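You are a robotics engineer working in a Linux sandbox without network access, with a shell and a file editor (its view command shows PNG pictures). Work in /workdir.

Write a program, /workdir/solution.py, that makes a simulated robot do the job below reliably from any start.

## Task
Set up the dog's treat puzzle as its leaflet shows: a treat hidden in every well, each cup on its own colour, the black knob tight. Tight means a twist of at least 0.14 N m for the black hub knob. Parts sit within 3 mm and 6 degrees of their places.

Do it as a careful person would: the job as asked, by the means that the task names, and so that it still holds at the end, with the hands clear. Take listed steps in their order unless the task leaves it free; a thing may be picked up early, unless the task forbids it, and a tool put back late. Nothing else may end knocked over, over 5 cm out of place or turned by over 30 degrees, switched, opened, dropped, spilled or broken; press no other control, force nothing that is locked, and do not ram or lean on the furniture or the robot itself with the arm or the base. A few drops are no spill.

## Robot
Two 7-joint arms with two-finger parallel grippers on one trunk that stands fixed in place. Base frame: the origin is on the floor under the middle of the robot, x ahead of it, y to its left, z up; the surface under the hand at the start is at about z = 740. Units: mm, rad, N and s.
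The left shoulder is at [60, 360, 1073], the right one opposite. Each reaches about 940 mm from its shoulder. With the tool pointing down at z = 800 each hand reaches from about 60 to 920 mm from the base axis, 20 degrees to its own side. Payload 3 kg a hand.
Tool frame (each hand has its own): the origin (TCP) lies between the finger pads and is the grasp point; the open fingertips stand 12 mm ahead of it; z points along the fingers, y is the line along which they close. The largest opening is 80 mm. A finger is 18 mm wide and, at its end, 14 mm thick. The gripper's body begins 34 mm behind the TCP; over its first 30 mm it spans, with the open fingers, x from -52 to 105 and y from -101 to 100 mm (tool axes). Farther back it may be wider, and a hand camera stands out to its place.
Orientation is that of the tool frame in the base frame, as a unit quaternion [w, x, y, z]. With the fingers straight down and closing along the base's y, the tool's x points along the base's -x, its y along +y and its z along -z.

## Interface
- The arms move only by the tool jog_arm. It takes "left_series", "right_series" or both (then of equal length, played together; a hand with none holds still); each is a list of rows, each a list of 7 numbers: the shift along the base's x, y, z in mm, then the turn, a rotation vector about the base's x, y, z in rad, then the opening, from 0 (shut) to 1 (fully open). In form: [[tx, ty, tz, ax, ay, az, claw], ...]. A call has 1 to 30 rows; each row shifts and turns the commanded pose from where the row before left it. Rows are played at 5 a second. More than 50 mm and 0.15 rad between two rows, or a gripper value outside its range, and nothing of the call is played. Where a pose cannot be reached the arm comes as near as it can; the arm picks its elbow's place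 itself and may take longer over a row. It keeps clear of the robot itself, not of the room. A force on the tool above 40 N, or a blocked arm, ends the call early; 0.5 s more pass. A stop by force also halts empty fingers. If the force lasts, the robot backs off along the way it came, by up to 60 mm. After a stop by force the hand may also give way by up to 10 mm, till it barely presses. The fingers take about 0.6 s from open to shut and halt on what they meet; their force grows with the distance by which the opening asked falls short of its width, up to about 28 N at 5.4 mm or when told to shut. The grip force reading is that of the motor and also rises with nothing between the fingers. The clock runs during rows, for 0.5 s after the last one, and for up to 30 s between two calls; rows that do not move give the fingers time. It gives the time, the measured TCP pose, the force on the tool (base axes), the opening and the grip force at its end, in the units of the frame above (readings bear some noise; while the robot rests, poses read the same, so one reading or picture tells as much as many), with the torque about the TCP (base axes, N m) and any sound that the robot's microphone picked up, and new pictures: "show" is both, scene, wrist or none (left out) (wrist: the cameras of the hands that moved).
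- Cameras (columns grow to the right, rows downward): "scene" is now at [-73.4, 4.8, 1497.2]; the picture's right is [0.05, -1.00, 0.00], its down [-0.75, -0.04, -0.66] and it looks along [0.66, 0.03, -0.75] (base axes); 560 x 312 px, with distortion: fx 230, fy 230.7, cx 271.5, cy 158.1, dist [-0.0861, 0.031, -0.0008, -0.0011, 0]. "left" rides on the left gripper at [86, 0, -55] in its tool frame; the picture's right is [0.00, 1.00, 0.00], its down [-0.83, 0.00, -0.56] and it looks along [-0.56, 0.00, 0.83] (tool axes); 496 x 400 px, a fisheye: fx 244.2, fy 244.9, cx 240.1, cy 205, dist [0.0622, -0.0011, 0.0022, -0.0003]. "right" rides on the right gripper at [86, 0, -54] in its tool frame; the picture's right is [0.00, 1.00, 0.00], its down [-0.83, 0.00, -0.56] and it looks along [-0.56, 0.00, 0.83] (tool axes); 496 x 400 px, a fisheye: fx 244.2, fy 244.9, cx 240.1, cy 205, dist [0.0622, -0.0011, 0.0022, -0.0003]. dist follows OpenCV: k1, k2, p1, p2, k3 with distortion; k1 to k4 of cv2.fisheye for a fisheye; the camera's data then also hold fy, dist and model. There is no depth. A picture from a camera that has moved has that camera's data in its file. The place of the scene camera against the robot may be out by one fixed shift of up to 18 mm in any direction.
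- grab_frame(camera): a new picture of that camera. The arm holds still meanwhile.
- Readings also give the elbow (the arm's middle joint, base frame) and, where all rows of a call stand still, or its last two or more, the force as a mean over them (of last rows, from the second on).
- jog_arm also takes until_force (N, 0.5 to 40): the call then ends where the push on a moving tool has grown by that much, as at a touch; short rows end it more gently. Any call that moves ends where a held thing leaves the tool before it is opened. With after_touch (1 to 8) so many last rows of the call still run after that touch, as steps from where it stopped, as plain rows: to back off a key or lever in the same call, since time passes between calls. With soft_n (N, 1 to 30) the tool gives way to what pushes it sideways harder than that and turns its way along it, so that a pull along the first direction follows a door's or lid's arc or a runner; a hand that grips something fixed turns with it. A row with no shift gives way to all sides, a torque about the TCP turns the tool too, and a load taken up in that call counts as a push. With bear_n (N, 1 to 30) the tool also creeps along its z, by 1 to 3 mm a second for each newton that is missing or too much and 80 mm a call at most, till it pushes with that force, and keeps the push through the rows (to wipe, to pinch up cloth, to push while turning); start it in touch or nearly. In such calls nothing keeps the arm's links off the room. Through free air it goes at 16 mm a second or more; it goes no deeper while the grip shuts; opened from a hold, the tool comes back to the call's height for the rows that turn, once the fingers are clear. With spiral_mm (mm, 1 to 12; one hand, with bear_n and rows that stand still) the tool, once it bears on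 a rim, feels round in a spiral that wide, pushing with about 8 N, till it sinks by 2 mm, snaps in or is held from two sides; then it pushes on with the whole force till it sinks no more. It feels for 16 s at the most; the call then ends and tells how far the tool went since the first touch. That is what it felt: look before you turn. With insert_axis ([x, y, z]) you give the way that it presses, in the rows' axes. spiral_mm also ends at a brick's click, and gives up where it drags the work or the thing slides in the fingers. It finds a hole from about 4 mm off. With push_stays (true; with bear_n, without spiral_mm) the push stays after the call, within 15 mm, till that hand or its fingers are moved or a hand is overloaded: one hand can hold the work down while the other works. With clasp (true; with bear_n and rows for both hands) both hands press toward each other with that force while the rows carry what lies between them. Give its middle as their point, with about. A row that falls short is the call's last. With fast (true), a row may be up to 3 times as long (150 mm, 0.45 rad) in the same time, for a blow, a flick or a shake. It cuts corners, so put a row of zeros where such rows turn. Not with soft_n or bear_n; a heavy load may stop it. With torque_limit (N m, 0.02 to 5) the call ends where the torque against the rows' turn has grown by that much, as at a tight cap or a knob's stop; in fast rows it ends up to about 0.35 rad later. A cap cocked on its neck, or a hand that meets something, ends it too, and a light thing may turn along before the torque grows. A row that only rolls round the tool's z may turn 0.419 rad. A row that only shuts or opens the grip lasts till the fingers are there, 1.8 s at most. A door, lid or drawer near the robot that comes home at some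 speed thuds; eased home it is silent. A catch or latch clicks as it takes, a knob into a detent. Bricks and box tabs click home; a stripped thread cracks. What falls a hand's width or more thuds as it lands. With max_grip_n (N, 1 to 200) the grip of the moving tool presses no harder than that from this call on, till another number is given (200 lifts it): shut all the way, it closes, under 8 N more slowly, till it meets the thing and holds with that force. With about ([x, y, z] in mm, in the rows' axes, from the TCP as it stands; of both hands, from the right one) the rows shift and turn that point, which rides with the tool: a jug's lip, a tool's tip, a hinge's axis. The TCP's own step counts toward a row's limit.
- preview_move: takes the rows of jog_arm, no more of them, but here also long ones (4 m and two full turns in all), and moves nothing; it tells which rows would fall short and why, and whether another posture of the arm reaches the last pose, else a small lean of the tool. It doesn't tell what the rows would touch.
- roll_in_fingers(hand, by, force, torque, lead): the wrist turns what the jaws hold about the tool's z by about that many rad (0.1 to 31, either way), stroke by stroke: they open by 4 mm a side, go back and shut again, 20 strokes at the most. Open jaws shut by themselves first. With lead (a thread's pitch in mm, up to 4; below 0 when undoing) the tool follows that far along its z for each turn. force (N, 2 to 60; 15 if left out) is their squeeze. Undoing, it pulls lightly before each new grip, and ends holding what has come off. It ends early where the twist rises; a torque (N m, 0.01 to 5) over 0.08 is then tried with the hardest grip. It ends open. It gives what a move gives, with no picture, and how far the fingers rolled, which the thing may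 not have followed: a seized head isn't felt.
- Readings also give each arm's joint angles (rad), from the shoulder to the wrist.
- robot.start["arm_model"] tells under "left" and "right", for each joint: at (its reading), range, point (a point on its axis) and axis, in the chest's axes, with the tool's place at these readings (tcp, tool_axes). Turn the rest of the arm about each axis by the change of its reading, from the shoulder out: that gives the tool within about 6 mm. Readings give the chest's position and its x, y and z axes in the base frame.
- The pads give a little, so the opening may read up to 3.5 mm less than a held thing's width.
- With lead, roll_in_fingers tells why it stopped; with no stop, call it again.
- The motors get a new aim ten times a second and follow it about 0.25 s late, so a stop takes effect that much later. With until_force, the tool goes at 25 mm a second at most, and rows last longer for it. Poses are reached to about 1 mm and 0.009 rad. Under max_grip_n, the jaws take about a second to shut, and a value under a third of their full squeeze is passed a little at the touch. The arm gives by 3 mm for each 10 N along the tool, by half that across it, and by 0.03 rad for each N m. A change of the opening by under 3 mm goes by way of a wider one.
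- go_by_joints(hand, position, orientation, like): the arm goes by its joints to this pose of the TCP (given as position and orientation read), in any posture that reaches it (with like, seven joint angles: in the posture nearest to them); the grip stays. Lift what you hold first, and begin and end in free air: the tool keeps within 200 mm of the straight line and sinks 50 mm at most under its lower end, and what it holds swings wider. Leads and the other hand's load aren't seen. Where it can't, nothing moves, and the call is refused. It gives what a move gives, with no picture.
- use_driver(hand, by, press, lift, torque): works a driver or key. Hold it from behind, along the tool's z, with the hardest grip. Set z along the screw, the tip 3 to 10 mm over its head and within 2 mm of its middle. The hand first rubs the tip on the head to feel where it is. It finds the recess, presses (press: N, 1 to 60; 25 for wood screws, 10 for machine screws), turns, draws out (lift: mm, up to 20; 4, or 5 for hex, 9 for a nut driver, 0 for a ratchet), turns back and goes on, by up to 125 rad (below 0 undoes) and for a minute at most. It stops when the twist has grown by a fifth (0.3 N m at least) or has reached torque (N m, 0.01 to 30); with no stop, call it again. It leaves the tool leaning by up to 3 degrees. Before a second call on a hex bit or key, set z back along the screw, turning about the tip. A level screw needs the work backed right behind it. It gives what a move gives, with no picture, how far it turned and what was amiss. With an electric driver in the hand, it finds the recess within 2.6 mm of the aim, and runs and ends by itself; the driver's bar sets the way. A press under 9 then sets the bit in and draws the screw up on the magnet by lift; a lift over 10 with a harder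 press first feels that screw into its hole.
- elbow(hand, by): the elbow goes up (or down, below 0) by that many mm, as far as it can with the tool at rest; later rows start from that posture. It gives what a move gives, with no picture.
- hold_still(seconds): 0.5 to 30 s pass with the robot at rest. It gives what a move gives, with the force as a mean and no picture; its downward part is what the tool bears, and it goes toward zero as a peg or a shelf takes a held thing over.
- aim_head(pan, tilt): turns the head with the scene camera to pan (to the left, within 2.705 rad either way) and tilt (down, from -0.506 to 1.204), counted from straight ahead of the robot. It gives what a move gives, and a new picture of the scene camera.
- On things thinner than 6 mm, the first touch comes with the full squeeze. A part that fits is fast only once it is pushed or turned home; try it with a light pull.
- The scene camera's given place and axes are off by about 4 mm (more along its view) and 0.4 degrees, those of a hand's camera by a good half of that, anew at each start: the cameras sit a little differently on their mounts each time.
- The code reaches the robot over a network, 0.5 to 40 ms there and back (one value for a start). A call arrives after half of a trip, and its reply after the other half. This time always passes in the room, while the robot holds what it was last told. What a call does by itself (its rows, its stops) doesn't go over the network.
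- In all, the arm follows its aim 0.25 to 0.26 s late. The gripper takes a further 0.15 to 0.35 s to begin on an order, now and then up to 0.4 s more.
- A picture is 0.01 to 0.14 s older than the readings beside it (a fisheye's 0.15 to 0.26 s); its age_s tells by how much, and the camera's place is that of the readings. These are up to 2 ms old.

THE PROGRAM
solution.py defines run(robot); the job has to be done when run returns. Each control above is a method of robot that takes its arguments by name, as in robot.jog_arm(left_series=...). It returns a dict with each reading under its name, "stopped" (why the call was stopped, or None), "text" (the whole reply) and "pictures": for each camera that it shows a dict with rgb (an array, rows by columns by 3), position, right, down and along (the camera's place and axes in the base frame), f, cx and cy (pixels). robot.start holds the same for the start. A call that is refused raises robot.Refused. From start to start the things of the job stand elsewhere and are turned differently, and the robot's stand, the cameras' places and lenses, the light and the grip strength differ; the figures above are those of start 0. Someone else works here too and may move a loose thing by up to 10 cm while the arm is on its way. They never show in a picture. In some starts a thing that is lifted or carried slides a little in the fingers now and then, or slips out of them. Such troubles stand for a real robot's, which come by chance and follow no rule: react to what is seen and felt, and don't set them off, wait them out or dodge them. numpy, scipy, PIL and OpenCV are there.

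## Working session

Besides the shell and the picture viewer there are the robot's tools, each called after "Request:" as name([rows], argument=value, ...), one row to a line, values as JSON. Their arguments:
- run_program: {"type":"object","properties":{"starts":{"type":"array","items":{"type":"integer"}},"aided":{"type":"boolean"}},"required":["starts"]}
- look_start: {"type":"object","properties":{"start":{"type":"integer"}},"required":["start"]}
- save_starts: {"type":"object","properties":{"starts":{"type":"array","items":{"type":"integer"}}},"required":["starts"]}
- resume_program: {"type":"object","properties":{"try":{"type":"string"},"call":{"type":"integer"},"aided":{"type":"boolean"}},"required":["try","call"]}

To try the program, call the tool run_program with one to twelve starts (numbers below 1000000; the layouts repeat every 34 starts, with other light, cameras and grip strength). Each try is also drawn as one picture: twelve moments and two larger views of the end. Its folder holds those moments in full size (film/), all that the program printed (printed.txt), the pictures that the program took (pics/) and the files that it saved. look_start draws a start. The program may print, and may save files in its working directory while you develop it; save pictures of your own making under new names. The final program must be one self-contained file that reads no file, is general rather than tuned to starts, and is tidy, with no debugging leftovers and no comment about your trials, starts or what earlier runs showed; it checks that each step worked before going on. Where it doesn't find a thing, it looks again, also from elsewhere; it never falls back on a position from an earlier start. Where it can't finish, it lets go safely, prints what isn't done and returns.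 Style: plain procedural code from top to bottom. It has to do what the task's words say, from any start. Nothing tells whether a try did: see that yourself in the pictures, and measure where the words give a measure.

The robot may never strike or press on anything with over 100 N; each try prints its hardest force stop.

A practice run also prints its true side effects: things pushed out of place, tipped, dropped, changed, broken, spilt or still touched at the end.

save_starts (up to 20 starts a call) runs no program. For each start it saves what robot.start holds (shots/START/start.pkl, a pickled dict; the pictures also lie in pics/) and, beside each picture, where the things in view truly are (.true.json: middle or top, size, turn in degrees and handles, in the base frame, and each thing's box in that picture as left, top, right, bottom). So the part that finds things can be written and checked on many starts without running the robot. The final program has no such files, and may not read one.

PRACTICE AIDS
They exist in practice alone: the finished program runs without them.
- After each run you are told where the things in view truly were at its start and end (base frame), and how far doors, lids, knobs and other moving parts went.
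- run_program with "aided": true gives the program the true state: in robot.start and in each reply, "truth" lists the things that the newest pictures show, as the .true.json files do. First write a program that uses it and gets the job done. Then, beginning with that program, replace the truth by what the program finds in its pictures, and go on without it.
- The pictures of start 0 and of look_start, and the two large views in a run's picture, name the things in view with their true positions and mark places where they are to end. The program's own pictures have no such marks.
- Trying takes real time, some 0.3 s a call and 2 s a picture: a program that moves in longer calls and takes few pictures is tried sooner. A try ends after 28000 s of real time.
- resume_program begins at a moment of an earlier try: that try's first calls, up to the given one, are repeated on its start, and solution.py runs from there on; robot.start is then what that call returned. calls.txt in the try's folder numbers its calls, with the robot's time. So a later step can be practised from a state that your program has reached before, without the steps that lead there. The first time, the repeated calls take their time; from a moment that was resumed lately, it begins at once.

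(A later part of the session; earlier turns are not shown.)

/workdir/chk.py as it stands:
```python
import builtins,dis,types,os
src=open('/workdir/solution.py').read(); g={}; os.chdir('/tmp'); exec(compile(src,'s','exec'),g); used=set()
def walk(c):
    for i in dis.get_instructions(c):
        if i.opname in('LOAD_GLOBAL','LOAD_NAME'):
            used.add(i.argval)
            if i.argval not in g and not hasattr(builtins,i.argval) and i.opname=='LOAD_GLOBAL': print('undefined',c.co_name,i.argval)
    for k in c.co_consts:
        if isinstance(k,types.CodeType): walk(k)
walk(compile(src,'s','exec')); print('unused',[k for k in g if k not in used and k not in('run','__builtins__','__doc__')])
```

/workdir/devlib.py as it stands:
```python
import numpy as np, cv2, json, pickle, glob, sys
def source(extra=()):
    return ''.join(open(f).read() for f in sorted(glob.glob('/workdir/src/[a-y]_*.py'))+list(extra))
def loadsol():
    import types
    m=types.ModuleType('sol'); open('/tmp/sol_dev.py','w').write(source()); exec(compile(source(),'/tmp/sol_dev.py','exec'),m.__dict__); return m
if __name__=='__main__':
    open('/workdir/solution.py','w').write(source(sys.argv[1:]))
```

```bash
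cd /workdir; cat src/d_fit.py src/e_find.py
```

```text
# ---------------------------------------------------------------- colours and outlines

# Limits of log(red / green), log(blue / green) and log brightness, each against the wood's.
COLOUR = dict(treat=((0.24, 0.85), (-0.5, 0.45), (-9, -0.2)), cover=((0.24, 9), (-9, -0.35), (-9, 9)),
              peg=((-0.4, 0.08), (0.16, 0.6), (-0.45, 9)), wheel=((0.0, 9), (0.6, 9), (-9, 9)),
              knob=((-0.45, 0.3), (-0.4, 0.62), (-9, -0.45)), green=((-9, -0.35), (-9, 0.2), (-9, 9)),
              yellow=((-0.35, 0.33), (-9, -0.3), (-9, 9)), red=((0.62, 9), (-0.5, 0.6), (-1.5, 9)),
              reddish=((0.17, 9), (-9, 0.3), (-9, 9)), grey=((-0.4, 0.08), (0.16, 0.6), (-1.5, 9)))


def pixel_grid(picture, step=1):
    rows, columns = picture['rgb'].shape[:2]
    return np.stack(np.meshgrid(np.arange(0, columns, step), np.arange(0, rows, step)), -1)


def hit(picture, pixels, height):
    """Where the rays of pixels meet a level plane (far away if they don't)."""
    ray, eye = rays(picture, pixels), picture['pose'][0]
    return eye + ray * ((height - eye[2]) / np.minimum(ray[..., 2], -1e-3))[..., None]


def silhouette(picture, solids, margin=0):
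    """The pixels that solids cover."""
    mask = np.zeros(picture['rgb'].shape[:2], np.uint8)
    for pose, piece in solids:
        if np.all(to_local(picture['pose'], to_world(pose, piece[0]))[:, 2] > -100):
            pixels = rim(picture, pose, piece[0], 4)[1]
            cv2.fillPoly(mask, [np.round(pixels).astype(np.int32)], 1)
    return cv2.dilate(mask, np.ones((2 * margin + 1, 2 * margin + 1))) > 0


def prepare(picture):
    """Note which pixels are not hidden by the hand, and their colours against the wood."""
    pixels = pixel_grid(picture)
    middle = (pixels - [picture['cx'], picture['cy']]) / picture['f']
    fingers = [(picture['tool'], block((-10, 10), (s * picture['opening'] / 2, s * (picture['opening'] / 2 + t)), zs))
               for s in (1, -1) for t, zs in ((17, (12, -12)), (28, (-12, -40)))]
    picture['free'] = (norm(middle, axis=-1) < 1.15) & (middle[..., 1] < 0.7 - 0.17 * middle[..., 0] ** 2)
    picture['free'] &= ~silhouette(picture, fingers, 3)
    logs = np.log(cv2.GaussianBlur(picture['rgb'].astype(np.float32), (0, 0), 0.7) + 6)
    ratios = np.stack([logs[..., 0] - logs[..., 1], logs[..., 2] - logs[..., 1], logs.max(2)], -1)
    at = to_local(S['bench'], hit(picture, pixels[::4, ::4], S['bench'][0][2] + BOARD_Z))
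    wood = picture['free'][::4, ::4] & (np.abs(at[..., 0] + 150) < 290) & (np.abs(at[..., 1]) < 400)
    wood &= np.abs(ratios[::4, ::4, 1] + 0.45) < 0.35
    if wood.sum() > 300:
        S['wood'][picture['hand']] = np.median(ratios[::4, ::4][wood], 0)
    picture['colour'] = ratios - S['wood'][picture['hand']]
    picture['light'] = (picture['rgb'].astype(np.float32) / 255) ** 2.2
    picture['cues'] = {'rail': picture['light'][..., 0], 'hole': -picture['light'][..., 2]}
    return picture


def cue(picture, kind):
    """An image that is high on things of this kind: from 0 to 1 for the parts."""
    if kind not in picture['cues']:
        low, high = np.array(COLOUR[kind], np.float32).T
        margin = np.minimum(picture['colour'] - low, high - picture['colour']) / np.float32([0.2, 0.2, 0.5])
        if kind == 'knob':  # shadows on wood are dark too, but less blue
            margin[..., 2] = np.minimum(margin[..., 2], (picture['colour'] @ np.float32([0, 2, -1]) - 1.4) / 0.6)
        picture['cues'][kind] = np.clip(margin.min(2) + 0.5, 0, 1)
    return picture['cues'][kind]


def rim(picture, pose, corners, spacing):
    """Points along the outline of a convex piece, with their pixels and outward normals."""
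    sight = to_world(pose, corners) - picture['pose'][0]
    ahead = sight.mean(0) / norm(sight.mean(0))
    across = np.cross(ahead, picture['pose'][1][:, 1])
    flat = np.c_[sight @ across, sight @ np.cross(ahead, across)] / np.maximum(sight @ ahead, 1)[:, None]
    loop = corners[cv2.convexHull(1000 * flat.astype(np.float32), returnPoints=False)[:, 0]]
    loop = np.vstack([loop, loop[:1]])
    lengths = np.r_[0, np.cumsum(norm(np.diff(project(picture, to_world(pose, loop)), axis=0), axis=1))]
    steps = np.linspace(0, lengths[-1], max(8, int(lengths[-1] / spacing)), endpoint=False)
    points = np.stack([np.interp(steps, lengths, loop[:, k]) for k in range(3)], 1)
    pixels = project(picture, to_world(pose, points))
    normals = (np.roll(pixels, -1, 0) - np.roll(pixels, 1, 0)) @ [[0, -1], [1, 0]]
    normals *= np.sign(np.sum(normals * (pixels - pixels.mean(0)))) / (norm(normals, axis=1, keepdims=True) + 1e-9)
    return points, pixels, normals


def outline(picture, pose, shape, hidden=None):
    """The points of a shape's outline that are in plain view, with their pixels and outward normals."""
    rims = [rim(picture, pose, piece[0], 2.5) for piece in shape]
    found = []
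    for points, pixels, normals in rims:
        at = np.round(pixels + 1.5 * normals).astype(int)
        keep = np.all((at > 3) & (at < np.array(picture['free'].shape[::-1]) - 4), axis=1)
        for mask in [picture['free']] + ([] if hidden is None else [~hidden]):
            keep[keep] = mask[at[keep, 1], at[keep, 0]]
        for _, other, _ in rims:
            if other is not pixels:
                near = keep & np.all((at > other.min(0)) & (at < other.max(0)), axis=1)
                loop = other.astype(np.float32)
                keep[near] = [cv2.pointPolygonTest(loop, (int(u), int(v)), False) < 0 for u, v in at[near]]
        found.append((points[keep], pixels[keep], normals[keep]))
    return [np.concatenate(column) for column in zip(*found)]


def slopes(image, pixels, normals, offsets):
    """How fast an image falls outward, at these offsets along each normal."""
    at = (pixels[:, None] + normals[:, None] * np.r_[offsets[0] - 1, offsets[0] - 0.5, offsets, offsets[-1] + 0.5,
                                                     offsets[-1] + 1][:, None]).astype(np.float32)
    line = cv2.remap(image, at, None, cv2.INTER_LINEAR, borderMode=cv2.BORDER_REPLICATE)
    return (line[:, :-4] + line[:, 1:-3] - line[:, 3:-1] - line[:, 4:]) / 3


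def peaks(strength, offsets, reach):
    """The offset of the peak in each row, near ones preferred, and its height."""
    rows = np.arange(len(strength))
    best = np.argmax((strength * np.exp(-0.5 * (offsets / reach) ** 2))[:, 2:-2], 1) + 2
    best += np.argmax(np.stack([strength[rows, best + k] for k in (-1, 0, 1)]), 0) - 1
    before, top, after = (strength[rows, best + k] for k in (-1, 0, 1))
    return offsets[best] + 0.25 * np.clip((after - before) / (2 * top - before - after + 1e-9), -2, 2), top


def edges(picture, kind, pixels, normals, reach):
    """How far out along each normal the edge of a thing lies, and how clear it is (0 to 1)."""
    offsets = np.arange(-reach - 1, reach + 1.1, 0.5)
    found, top = peaks(slopes(cue(picture, kind), pixels, normals, offsets), offsets, reach)
    if kind not in COLOUR:
        return found, np.clip(top / (0.3 * np.percentile(top, 75) + 0.002), 0, 1)
    if reach <= 3:
        near = np.arange(-2.5, 2.6, 0.5)
        change = norm(slopes(picture['light'] ** 0.7, pixels + normals * found[:, None], normals, near), axis=2)
        found = found + peaks(change, near, 1.5)[0]
    return found, np.clip(top / 0.12 - 0.25, 0, 1)


def fit(pictures, features, start, spread, reaches, axes=np.eye(3), mount_spread=None):
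    """Move a thing from the pose start till its outlines lie on the pictures' edges.

    features lists (kind of cue, shape, 1 for the thing or -1 for a gap in it). spread tells how far the thing may be
    from start, along and about the axes. With mount_spread the camera's mounting is fitted as well.
    Returns the pose, for each picture the share of the outline that fits, and the mounting's correction.
    """
    spread = np.r_[spread, 0.4, [] if mount_spread is None else mount_spread]
    x = np.zeros(len(spread))

    def state(x):
        pose = start[0] + axes @ x[:3], turn(axes @ x[3:6]) @ start[1]
        if mount_spread is None:
            return pose, pictures, None
        mount = x[7:10], turn(x[10:])
        return pose, [dict(picture, pose=compose(picture['pose'], mount)) for picture in pictures], mount

    def misses(x):
        pose, views, _ = state(x)
        return np.concatenate([np.sum((project(views[k], to_world(pose, points)) - edge) * normals, 1) + x[6]
                               for k, points, edge, normals, _ in seen])

    for reach in reaches:
        pose, views, _ = state(x)
        seen = []
        for k, view in enumerate(views):
            for kind, shape, sign in features:
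                points, pixels, normals = outline(view, pose, shape, view.get('hidden'))
                normals = normals * sign
                if len(points):
                    offset, clear = edges(view, kind, pixels, normals, reach)
                    seen.append((k, points, pixels + normals * offset[:, None], normals, clear))
        if not seen:
            return start, np.zeros(len(pictures)), None
        clear = np.concatenate([entry[4] for entry in seen])
        miss = misses(x)
        slope = np.stack([misses(x + step) - miss for step in np.diag(spread * 1e-3)], 1) * 1e3
        change = np.zeros(len(x))
        for _ in range(3):
            weight = 0.3 * clear / (1 + ((miss + slope @ change) / max(0.6, reach / 3)) ** 2)
            change = -np.linalg.solve(slope.T @ (slope * weight[:, None]) + np.eye(len(x)),
                                      slope.T @ (weight * miss) + x / spread)
        x = x + change * spread
    good = clear * np.exp(-0.5 * (misses(x) / 1.2) ** 2)
    which = np.concatenate([np.full(len(entry[1]), entry[0]) for entry in seen])
    pose, _, mount = state(x)
    return pose, np.array([good[which == k].sum() / max(np.sum(which == k), 12) for k in range(len(pictures))]), mount


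BASE_MARKS = [
    ('rail', [block((-12, 85), (y + 15 * s, y + 27 * s), [9.7]) for y in (TRACK_Y, -TRACK_Y) for s in (1, -1)], 1),
    ('hole', RINGS + [lathe([(14.5, -1)], *at) for at in OPEN_WELLS], 1),
    ('hole', [lathe([(6.8, -1)], *at) for at in PEG_HOLES], 1)]
# Glare washes a cover out and shade darkens a peg, so their outlines are traced with wider limits of colour.
MARKS = {kind: [(dict(cover='reddish', peg='grey').get(kind, kind), shape, 1)] for kind, shape in SHAPE.items()}
MARKS['wheel'].append(('wheel', [lathe([(12.3, -7)], x) for x in (29, -29)], -1))


# ---------------------------------------------------------------- finding the parts

AREA = dict(treat=(130, 1800), cover=(600, 9000), peg=(170, 2800), wheel=(3000, 22000), knob=(250, 2800),
            green=(600, 6000), yellow=(600, 6000), red=(600, 6000))  # of a part's patch in a picture, in mm2
ORIENTED = 'cover', 'wheel'
FIXED = 1e-4


def in_view(picture, point, radius):
    """Whether a ball lies wholly in the free part of a picture."""
    ring = point + radius * grid([-0.7, 0.7], [-0.7, 0.7], [0]) @ picture['pose'][1].T
    at = np.round(project(picture, np.vstack([ring, point]))).astype(int)
    inside = np.all(at >= 0) and np.all(at < picture['free'].shape[::-1])
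    return bool(inside and picture['free'][at[:, 1], at[:, 0]].all())


def table_behind(picture, point):
    """Whether a picture shows a tall part at this point against the table; a peg is lost against the grey floor."""
    return off_table(point + 35 * (point - picture['pose'][0]) / norm(point - picture['pose'][0])) < -7


def spots(picture, kind):
    """The rough places of the patches in a picture that may be loose parts of this kind."""
    alike = solids_of([part for part in S['parts'] if part['place'] and part['kind'] == kind])
    alike += [(leaflet()[0][0], block((0, 315), (-211, 211), [0]))]
    if kind == 'peg':
        alike += [(S['base'], piece) for piece in RAILS + [POST]]
    if kind == 'knob':
        alike += [(S['base'], lathe([(13, 0)], *at)) for at in WELLS]
    mask = ((cue(picture, kind) > 0.5) & picture['free'] & ~silhouette(picture, alike, 2)).astype(np.uint8)
    mask = cv2.morphologyEx(cv2.morphologyEx(mask, cv2.MORPH_CLOSE, np.ones((3, 3))), cv2.MORPH_OPEN, np.ones((4, 4)))
    _, _, stats, middles = cv2.connectedComponentsWithStats(mask)
    found = []
    for area, middle in zip(stats[1:, 4], middles[1:]):
        for level in (0, BOARD_Z, TABLE_Z):
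            point = hit(picture, middle, S['bench'][0][2] + level + HEIGHT[kind] / 2)
            if floor_at(point) > S['bench'][0][2] + level - 4:
                break
        area = area * (norm(point - picture['pose'][0]) / picture['f']) ** 2
        if off_table(point) < 12 and AREA[kind][0] < area < AREA[kind][1]:
            found.append(point)
    return found


def attitudes(kind):
    """Ways in which a part may stand, and ways in which it may lean or lie."""
    standing = [turn(Z * yaw * DEG) for yaw in ((0, 45, 90, 135) if kind in ORIENTED else (0,))]
    tilts = dict(treat=(45, 90), peg=(88, 180), wheel=(180,), cover=(110, 180)).get(kind, (35, 90, 180))
    fallen = [turn(Z * way * np.pi / 3) @ turn(Y * tilt * DEG) for tilt in tilts
              for way in range(3 if tilt == 180 or (kind, tilt) == ('treat', 90) else 6)]
    return standing, fallen


def stand(kind, pictures, point, R):
    """Fit a part that stands upright on whatever is under it."""
    spin = 0.5 if kind in ORIENTED else FIXED
    for reaches in ((9, 6, 4), (3, 2, 2)):
        point = np.array([*point[:2], floor_at(point) + HEIGHT[kind] / 2])
        (point, R), shares, _ = fit(pictures, MARKS[kind], (point, R), [10, 10, 0.5, FIXED, FIXED, spin], reaches)
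    return (point, R), shares


def doubt(kind, pose):
    """How unlikely it is that a part rests like this."""
    points, tilt = corners_of(kind, pose), tilt_of(pose) / DEG
    level = np.ptp(floor_at(pose[0] + 1.2 * (points - pose[0]))) == 0
    leaning = abs(wrap(tilt, 90)) > 9
    return (0.03 + 0.02 * max(0, abs(gap(points, boxed(ground()))) - 1.5) + 0.1 * (level and leaning)
            + 0.07 * (tilt < 7) + 0.08 * (tilt > 120 and kind != 'treat'))


def tidied(kind, pose):
    """A round part's pose with its y level; a treat with its top up or, if it lies, away from the board."""
    if kind in ORIENTED:
        return pose
    up = pose[1][:, 2]
    if kind == 'treat':
        up = up * np.sign(up[2] if abs(up[2]) > 0.25 else up @ X * (pose[0] - S['bench'][0]) @ X + 1e-9)
    way = np.arctan2(up[1], up[0]) if up[2] < 0.999 else 0
    return pose[0], turn(Z * way) @ turn(Y * np.arccos(np.clip(up[2], -1, 1)))


def measure(kind, pictures, point):
    """The pose of a part near a point, and for each picture the share of its outline that fits."""
    standing, fallen = attitudes(kind)
    pose, shares = max((stand(kind, pictures, point, R) for R in standing), key=lambda found: found[1].mean())
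    if shares.mean() < (0.9 if len(pictures) > 1 else 0.7):
        def merit(found):
            return found[1].mean() - doubt(kind, found[0])

        free = [10, 10, 10 if len(pictures) > 1 else 3] + [0.4] * 3
        starts = [pose] + [(point, R) for R in standing + fallen]
        tries = sorted((fit(pictures, MARKS[kind], start, free, (9, 6, 4, 3)) for start in starts), key=merit)
        best = max((fit(pictures, MARKS[kind], found[0], free, (3, 2, 2)) for found in tries[-3:]), key=merit)
        if merit(best) > shares.mean():
            pose, shares = best[:2]
    return tidied(kind, pose), shares


def filled(marks, pictures, pose):
    """The share of a part's patch in the pictures that has the part's colour."""
    (colour, shape, _), shares = marks[0], []
    for picture in pictures:
        patch = silhouette(picture, [(pose, piece) for piece in shape]) & picture['free']
        patch &= ~picture.get('hidden', ~patch)
        shares.append(cue(picture, colour)[patch].sum() / max(patch.sum(), 1))
    return np.mean(shares)


def crossing(pictures, points):
    """The point nearest to the lines from each picture's camera through its point."""
    A, b = 0.01 * np.eye(3), 0.01 * np.mean(points, 0)
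    for picture, point in zip(pictures, points):
        ray = (point - picture['pose'][0]) / norm(point - picture['pose'][0])
        across = np.eye(3) - np.outer(ray, ray)
        A, b = A + across, b + across @ point
    return np.linalg.solve(A, b)


def find_parts(pictures, middle, radius, kinds):
    """The loose parts that the pictures show within radius of middle, the best fitting first."""
    found = []
    for kind in kinds:
        seen = [(k, point) for k, picture in enumerate(pictures) for point in spots(picture, kind)
                if norm((point - middle)[:2]) < radius and in_view(picture, point, WIDTH[kind] / 2)]
        while seen:
            group = {}
            for k, point in sorted(seen, key=lambda entry: norm(entry[1] - seen[0][1])):
                if k not in group and norm(point - seen[0][1]) < 8 + 0.7 * WIDTH[kind]:
                    group[k] = point
            seen = [(k, point) for k, point in seen if group.get(k) is not point]
            point = crossing([pictures[k] for k in group], list(group.values()))
            views = [view for k, view in enumerate(pictures) if k in group or in_view(view, point, WIDTH[kind])]
            backed = [view for view in views if kind != 'peg' or table_behind(view, point)]
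            views = sorted(backed or views, key=lambda picture: norm(picture['pose'][0] - point))[:3]
            pose, shares = measure(kind, views, point)
            afloat, fill = gap(corners_of(kind, pose), boxed(ground())), filled(MARKS[kind], views, pose)
            if shares.mean() > 0.45 and fill > 0.45 and afloat > -9:
                found.append(dict(kind=kind, pose=shifted(pose, -Z * afloat * (abs(afloat) < 4)), place=None,
                                  score=shares.mean() + fill + 0.1 * min(len(views), 2),
                                  sure=len(views) > 1 and shares.min() > 0.45))
    parts = []
    for part in sorted(found, key=lambda part: -part['score']):
        if gap(part['pose'][0][None], boxed(solids_of(parts) + leaflet())) > 5:
            parts.append(part)
    return parts
```

```bash
cd /workdir; cat src/f_survey.py
```

```text
# ---------------------------------------------------------------- the base and the survey

# Views of the base: the wrist's turn in degrees, the tool's lean, the distance, where in the picture.
BASE_VIEWS = ((45, 0, 260, 0.45), (100, 0, 190, 0.6), (20, 0.4, 210, 0.4), (-20, 0, 180, 0.5), (-80, 0, 190, 0.6),
              (-130, 0.3, 200, 0.5))
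# Places over a hand's half of the table, for the first survey and for the next.
TABLE_VIEWS = ((30, 200), (-140, 200), (-310, 200)), ((-20, 310), (-30, 70), (-220, 50), (-240, 310))


def base_from_above(picture):
    """The rough pose of the base: the blue patch of its size on a map of the deck's plane."""
    cell, corner = 3, np.array([250, -600, S['deck']])
    cells = corner + cell * np.stack([*np.mgrid[:270, :400], np.zeros((270, 400))], -1)
    if picture['model'] == 'fisheye':
        pixels = project(dict(picture, pose=given_pose(picture)), cells)
    else:
        lens = np.array([[picture['f'], 0, picture['cx']], [0, picture['fy'], picture['cy']], [0, 0, 1]])
        q = to_local(given_pose(picture), cells).reshape(-1, 3)
        pixels = cv2.projectPoints(q, np.zeros(3), np.zeros(3), lens, np.array(picture['dist']))[0].reshape(270, 400, 2)
    rgb = cv2.remap(picture['rgb'], pixels.astype(np.float32), None, cv2.INTER_LINEAR).astype(float) + 8
    blue = (rgb[..., 2] > 1.6 * rgb[..., 0]) & (rgb[..., 1] > rgb[..., 0]) & (rgb[..., 2] > 1.15 * rgb[..., 1])
    blue = cv2.morphologyEx(blue.astype(np.uint8), cv2.MORPH_OPEN, np.ones((2, 2)))
    blue = cv2.morphologyEx(blue, cv2.MORPH_CLOSE, np.ones((7, 7)))
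    for contour in cv2.findContours(blue, cv2.RETR_EXTERNAL, cv2.CHAIN_APPROX_SIMPLE)[0]:
        middle, sides, angle = cv2.minAreaRect(contour[:, 0, ::-1].astype(np.float32) * cell)
        if abs(min(sides) - 205) < 30 and abs(max(sides) - 252) < 30:
            return corner + [*middle, 0], turn(Z * wrap(angle * DEG, np.pi / 2))
    return None


def find_base(pictures):
    """The rough pose of the base, from these pictures or else from new ones of the head's camera."""
    for pose in filter(None, map(base_from_above, pictures)):
        return pose
    if S['working']:
        park(S['working'])
    for pan, tilt in ((0, 0.85), (0.3, 0.7), (-0.3, 0.7), (0, 1.1), (0, 0.55)):
        pose = base_from_above(S['robot'].aim_head(pan=pan, tilt=tilt)['pictures']['scene'])
        if pose:
            return pose
    raise Stuck('the base is not to be seen')


def views_of_base(hand):
    poses = [view_pose(hand, S['base'][0], span, wrist * SIDE[hand] * DEG, lean, (-aim, 0, 1))
             for wrist, lean, span, aim in BASE_VIEWS]
    return [picture for picture in (look_from(hand, pose) for pose in poses) if picture]


def views_of_table(hand):
    """Pictures of a hand's half of the table, from other places than at the last survey."""
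    corner, pictures = to_world(S['bench'], [170, 330 * SIDE[hand], -20]), []
    for _ in range(2):
        pictures += filter(None, [look_at(hand, corner, pictures, 230 - 30 * (S['surveys'] % 3))])
    for x in (130, -60, -250) if S['surveys'] else ():
        pictures += filter(None, [look_at(hand, to_world(S['bench'], [x, 420 * SIDE[hand], -14]), span=200)])
    for x, y in TABLE_VIEWS[S['surveys'] % 2]:
        pictures += filter(None, [look_from(hand, (to_world(S['bench'], [x, y * SIDE[hand], 200]), DOWN))])
    return pictures


def fit_mount(pictures, height_spread):
    """Fit the base's pose and a camera's mounting together. Returns the mounting's correction."""
    spread = [20, 20, height_spread, FIXED, FIXED, 0.1]
    rough = fit(pictures, BASE_MARKS, S['base'], spread, (12, 8, 5))[0]
    pose, shares, mount = fit(pictures, BASE_MARKS, rough, spread, (8, 5, 3, 2, 2), mount_spread=[3] * 3 + [0.006] * 3)
    if len(pictures) < 3 or np.percentile(shares, 25) < 0.5:
        raise Stuck("the base's outline doesn't fit the pictures")
    S['base'] = pose
    if norm(pose[0] - S['bench'][0]) < 28:
        S['bench'] = pose
    return mount


def touch_deck(hand):
    """The height of the deck, felt with shut fingers on a bare spot."""
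    spot = to_world(S['base'], [-35, 45 * SIDE[hand], 22]), S['base'][1] @ DOWN
    touched = travel(hand, spot, 0) and not nudge(hand, -16 * Z, 0.8, until_force=2)
    height = tool(hand)[0][2] - 12.4
    nudge(hand, 20 * Z)
    if not touched or abs(height - S['base'][0][2]) > 3.5:
        raise Stuck('the deck is not where the pictures show it')
    return height


def ring_of(colour, pictures):
    """Where on the base the ring of this colour is."""
    def share(at):
        top = to_world(S['base'], lathe([(16, 6)], *at)[0])
        return sum(cv2.remap(cue(picture, colour), project(picture, top)[None].astype(np.float32), None, 1).sum()
                   for picture in pictures)

    return max(RING_WELLS, key=share)


def calibrate():
    """Measure the base, its rings and the mounting of both hand cameras. Returns pictures of the whole table."""
    hands = sorted(HANDS, key=lambda hand: SIDE[hand] * S['base'][0][1])
    S['working'], of_base, of_table, mounts = hands[1], {}, {}, {}
    for hand in hands:
        of_base[hand] = views_of_base(hand)
        fit_mount(of_base[hand], 8)
        of_table[hand] = views_of_table(hand)
    S['deck'] = touch_deck(hands[1])
    S['base'] = np.array([*S['base'][0][:2], S['deck']]), S['base'][1]
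    for hand in hands:
        mounts[hand] = fit_mount(of_base[hand] + of_table[hand][-3:-1], FIXED)
        for picture in of_base[hand] + of_table[hand]:
            picture['pose'] = compose(picture['pose'], mounts[hand])
    rings = {colour: ring_of(colour, of_base['left'] + of_base['right']) for colour in CUPS}
    if len(set(rings.values())) < len(CUPS):
        raise Stuck("the rings' colours can't be told apart")
    S.update(mount=mounts, rings=rings)
    return of_table['left'] + of_table['right']


def get_bearings():
    """Find the base, calibrate on it and find the parts."""
    S['bench'] = S['base'] = find_base([S['reading']['pictures'][name] for name in ('left', 'right', 'scene')])
    for tries_left in (2, 1, 0):
        try:
            return update(calibrate(), S['bench'][0], np.inf)
        except Stuck:
            if not tries_left:
                raise
            S['base'] = find_base([])


def move_base(pose):
    """Note the base's new pose; the parts that are set go with it."""
    for part in S['parts']:
        if part['place']:
            part['pose'] = compose(pose, compose(inverse(S['base']), part['pose']))
    S['base'] = pose


def follow_base(pictures):
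    """Correct the pose of the base, which stands loose. Returns whether it is about where it was."""
    views = []
    for picture in pictures:
        held = S['held'][picture['hand']]
        things = S['parts'] + ([dict(kind=held[0], pose=compose(picture['tool'], held[1]))] if held else [])
        views.append(dict(picture, hidden=silhouette(picture, solids_of(things), 3)))
    tries = [fit(views, BASE_MARKS, S['base'], [reaches[0]] * 2 + [FIXED] * 3 + [reaches[0] / 200], reaches)
             for reaches in ((5, 3, 2, 2), (18, 12, 8, 5, 3, 2, 2))]
    pose, shares, _ = max(tries, key=lambda found: found[1].sum())
    fits = shares.sum() > 0.5 * len(pictures)
    if fits:
        move_base(pose)
    return fits


def locate_base(hand):
    """Find the base afresh, wherever it has been moved."""
    pictures = two_views(hand, S['base'][0], 240)
    if not follow_base(pictures):
        move_base(find_base(pictures))
        if not follow_base(two_views(hand, S['base'][0], 240)):
            raise Stuck("the base's outline doesn't fit the pictures")


def loose(kind):
    return [part for part in S['parts'] if part['kind'] == kind and not part['place']]


def wanted(kind):
    """How many parts of a kind are not yet set."""
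    return COUNT[kind] - sum(1 for part in S['parts'] if part['kind'] == kind and part['place'])


def forget(part):
    S['parts'] = [other for other in S['parts'] if other is not part]


def update(pictures, middle, radius):
    """Bring what is known of the loose parts round a point up to date."""
    found = find_parts(pictures, middle, radius, [kind for kind in SHAPE if wanted(kind)])
    taken = boxed(solids_of(found) + leaflet())
    for part in [part for part in S['parts'] if not part['place']]:
        at = part['pose'][0]
        views = [picture for picture in pictures if in_view(picture, at, WIDTH[part['kind']] / 2)
                 and norm(picture['pose'][0] - at) < 400]
        if gap(at[None], taken) < 5 or len(views) > 1 and filled(MARKS[part['kind']], views, part['pose']) < 0.2:
            forget(part)
    for part in found:
        if len(loose(part['kind'])) < wanted(part['kind']) or part['score'] > 1.65:
            S['parts'].append(part)


def survey():
    """Look over the whole table again."""
    S['surveys'] += 1
    hands = sorted(HANDS, key=lambda hand: hand != S['working'])
    update([picture for hand in hands for picture in views_of_table(hand)], S['bench'][0], np.inf)


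def nearest_hand(point):
    """The hand to look at a point with."""
    return min(HANDS, key=lambda hand: norm(point - shoulder(hand)) - 100 * (hand == S['working']))


def two_views(hand, point, span=170):
    pictures = []
    for _ in range(2):
        pictures += filter(None, [look_at(hand, point, pictures, span)])
    return pictures


def inspect(hand, part):
    """Measure a part and its neighbours from two sides. Returns the part as it is now, and the pictures."""
    point, pictures = part['pose'][0], two_views(hand, part['pose'][0])
    for _ in range(3):
        update(pictures[-2:], point, 125)
        there = [other for other in loose(part['kind']) if norm(other['pose'][0] - point) < 20]
        if not there:
            return None, pictures
        if there[0] is not part and there[0].get('sure'):
            return there[0], pictures[-2:]
        pictures += filter(None, [look_at(hand, point, pictures)])
    forget(there[0])
    return None, pictures
```

```bash
cd /workdir; cp -r src old/src_031; python3 devlib.py; python3 chk.py; wc solution.py; awk 'length>120' solution.py | wc -l; grep -n -i "truth\|pickle\|open(\|dev\|_exp\|print(" solution.py | cut -c1-150; cp solution.py old/solution_031_clean.py
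```

```text
unused []
 1865 11378 86592 solution.py
0
1861:        print(f'Stopped: {trouble}.')
1865:    print('Not done: ' + ', '.join(undone) + '.' if undone else 'The puzzle is set up.')
```

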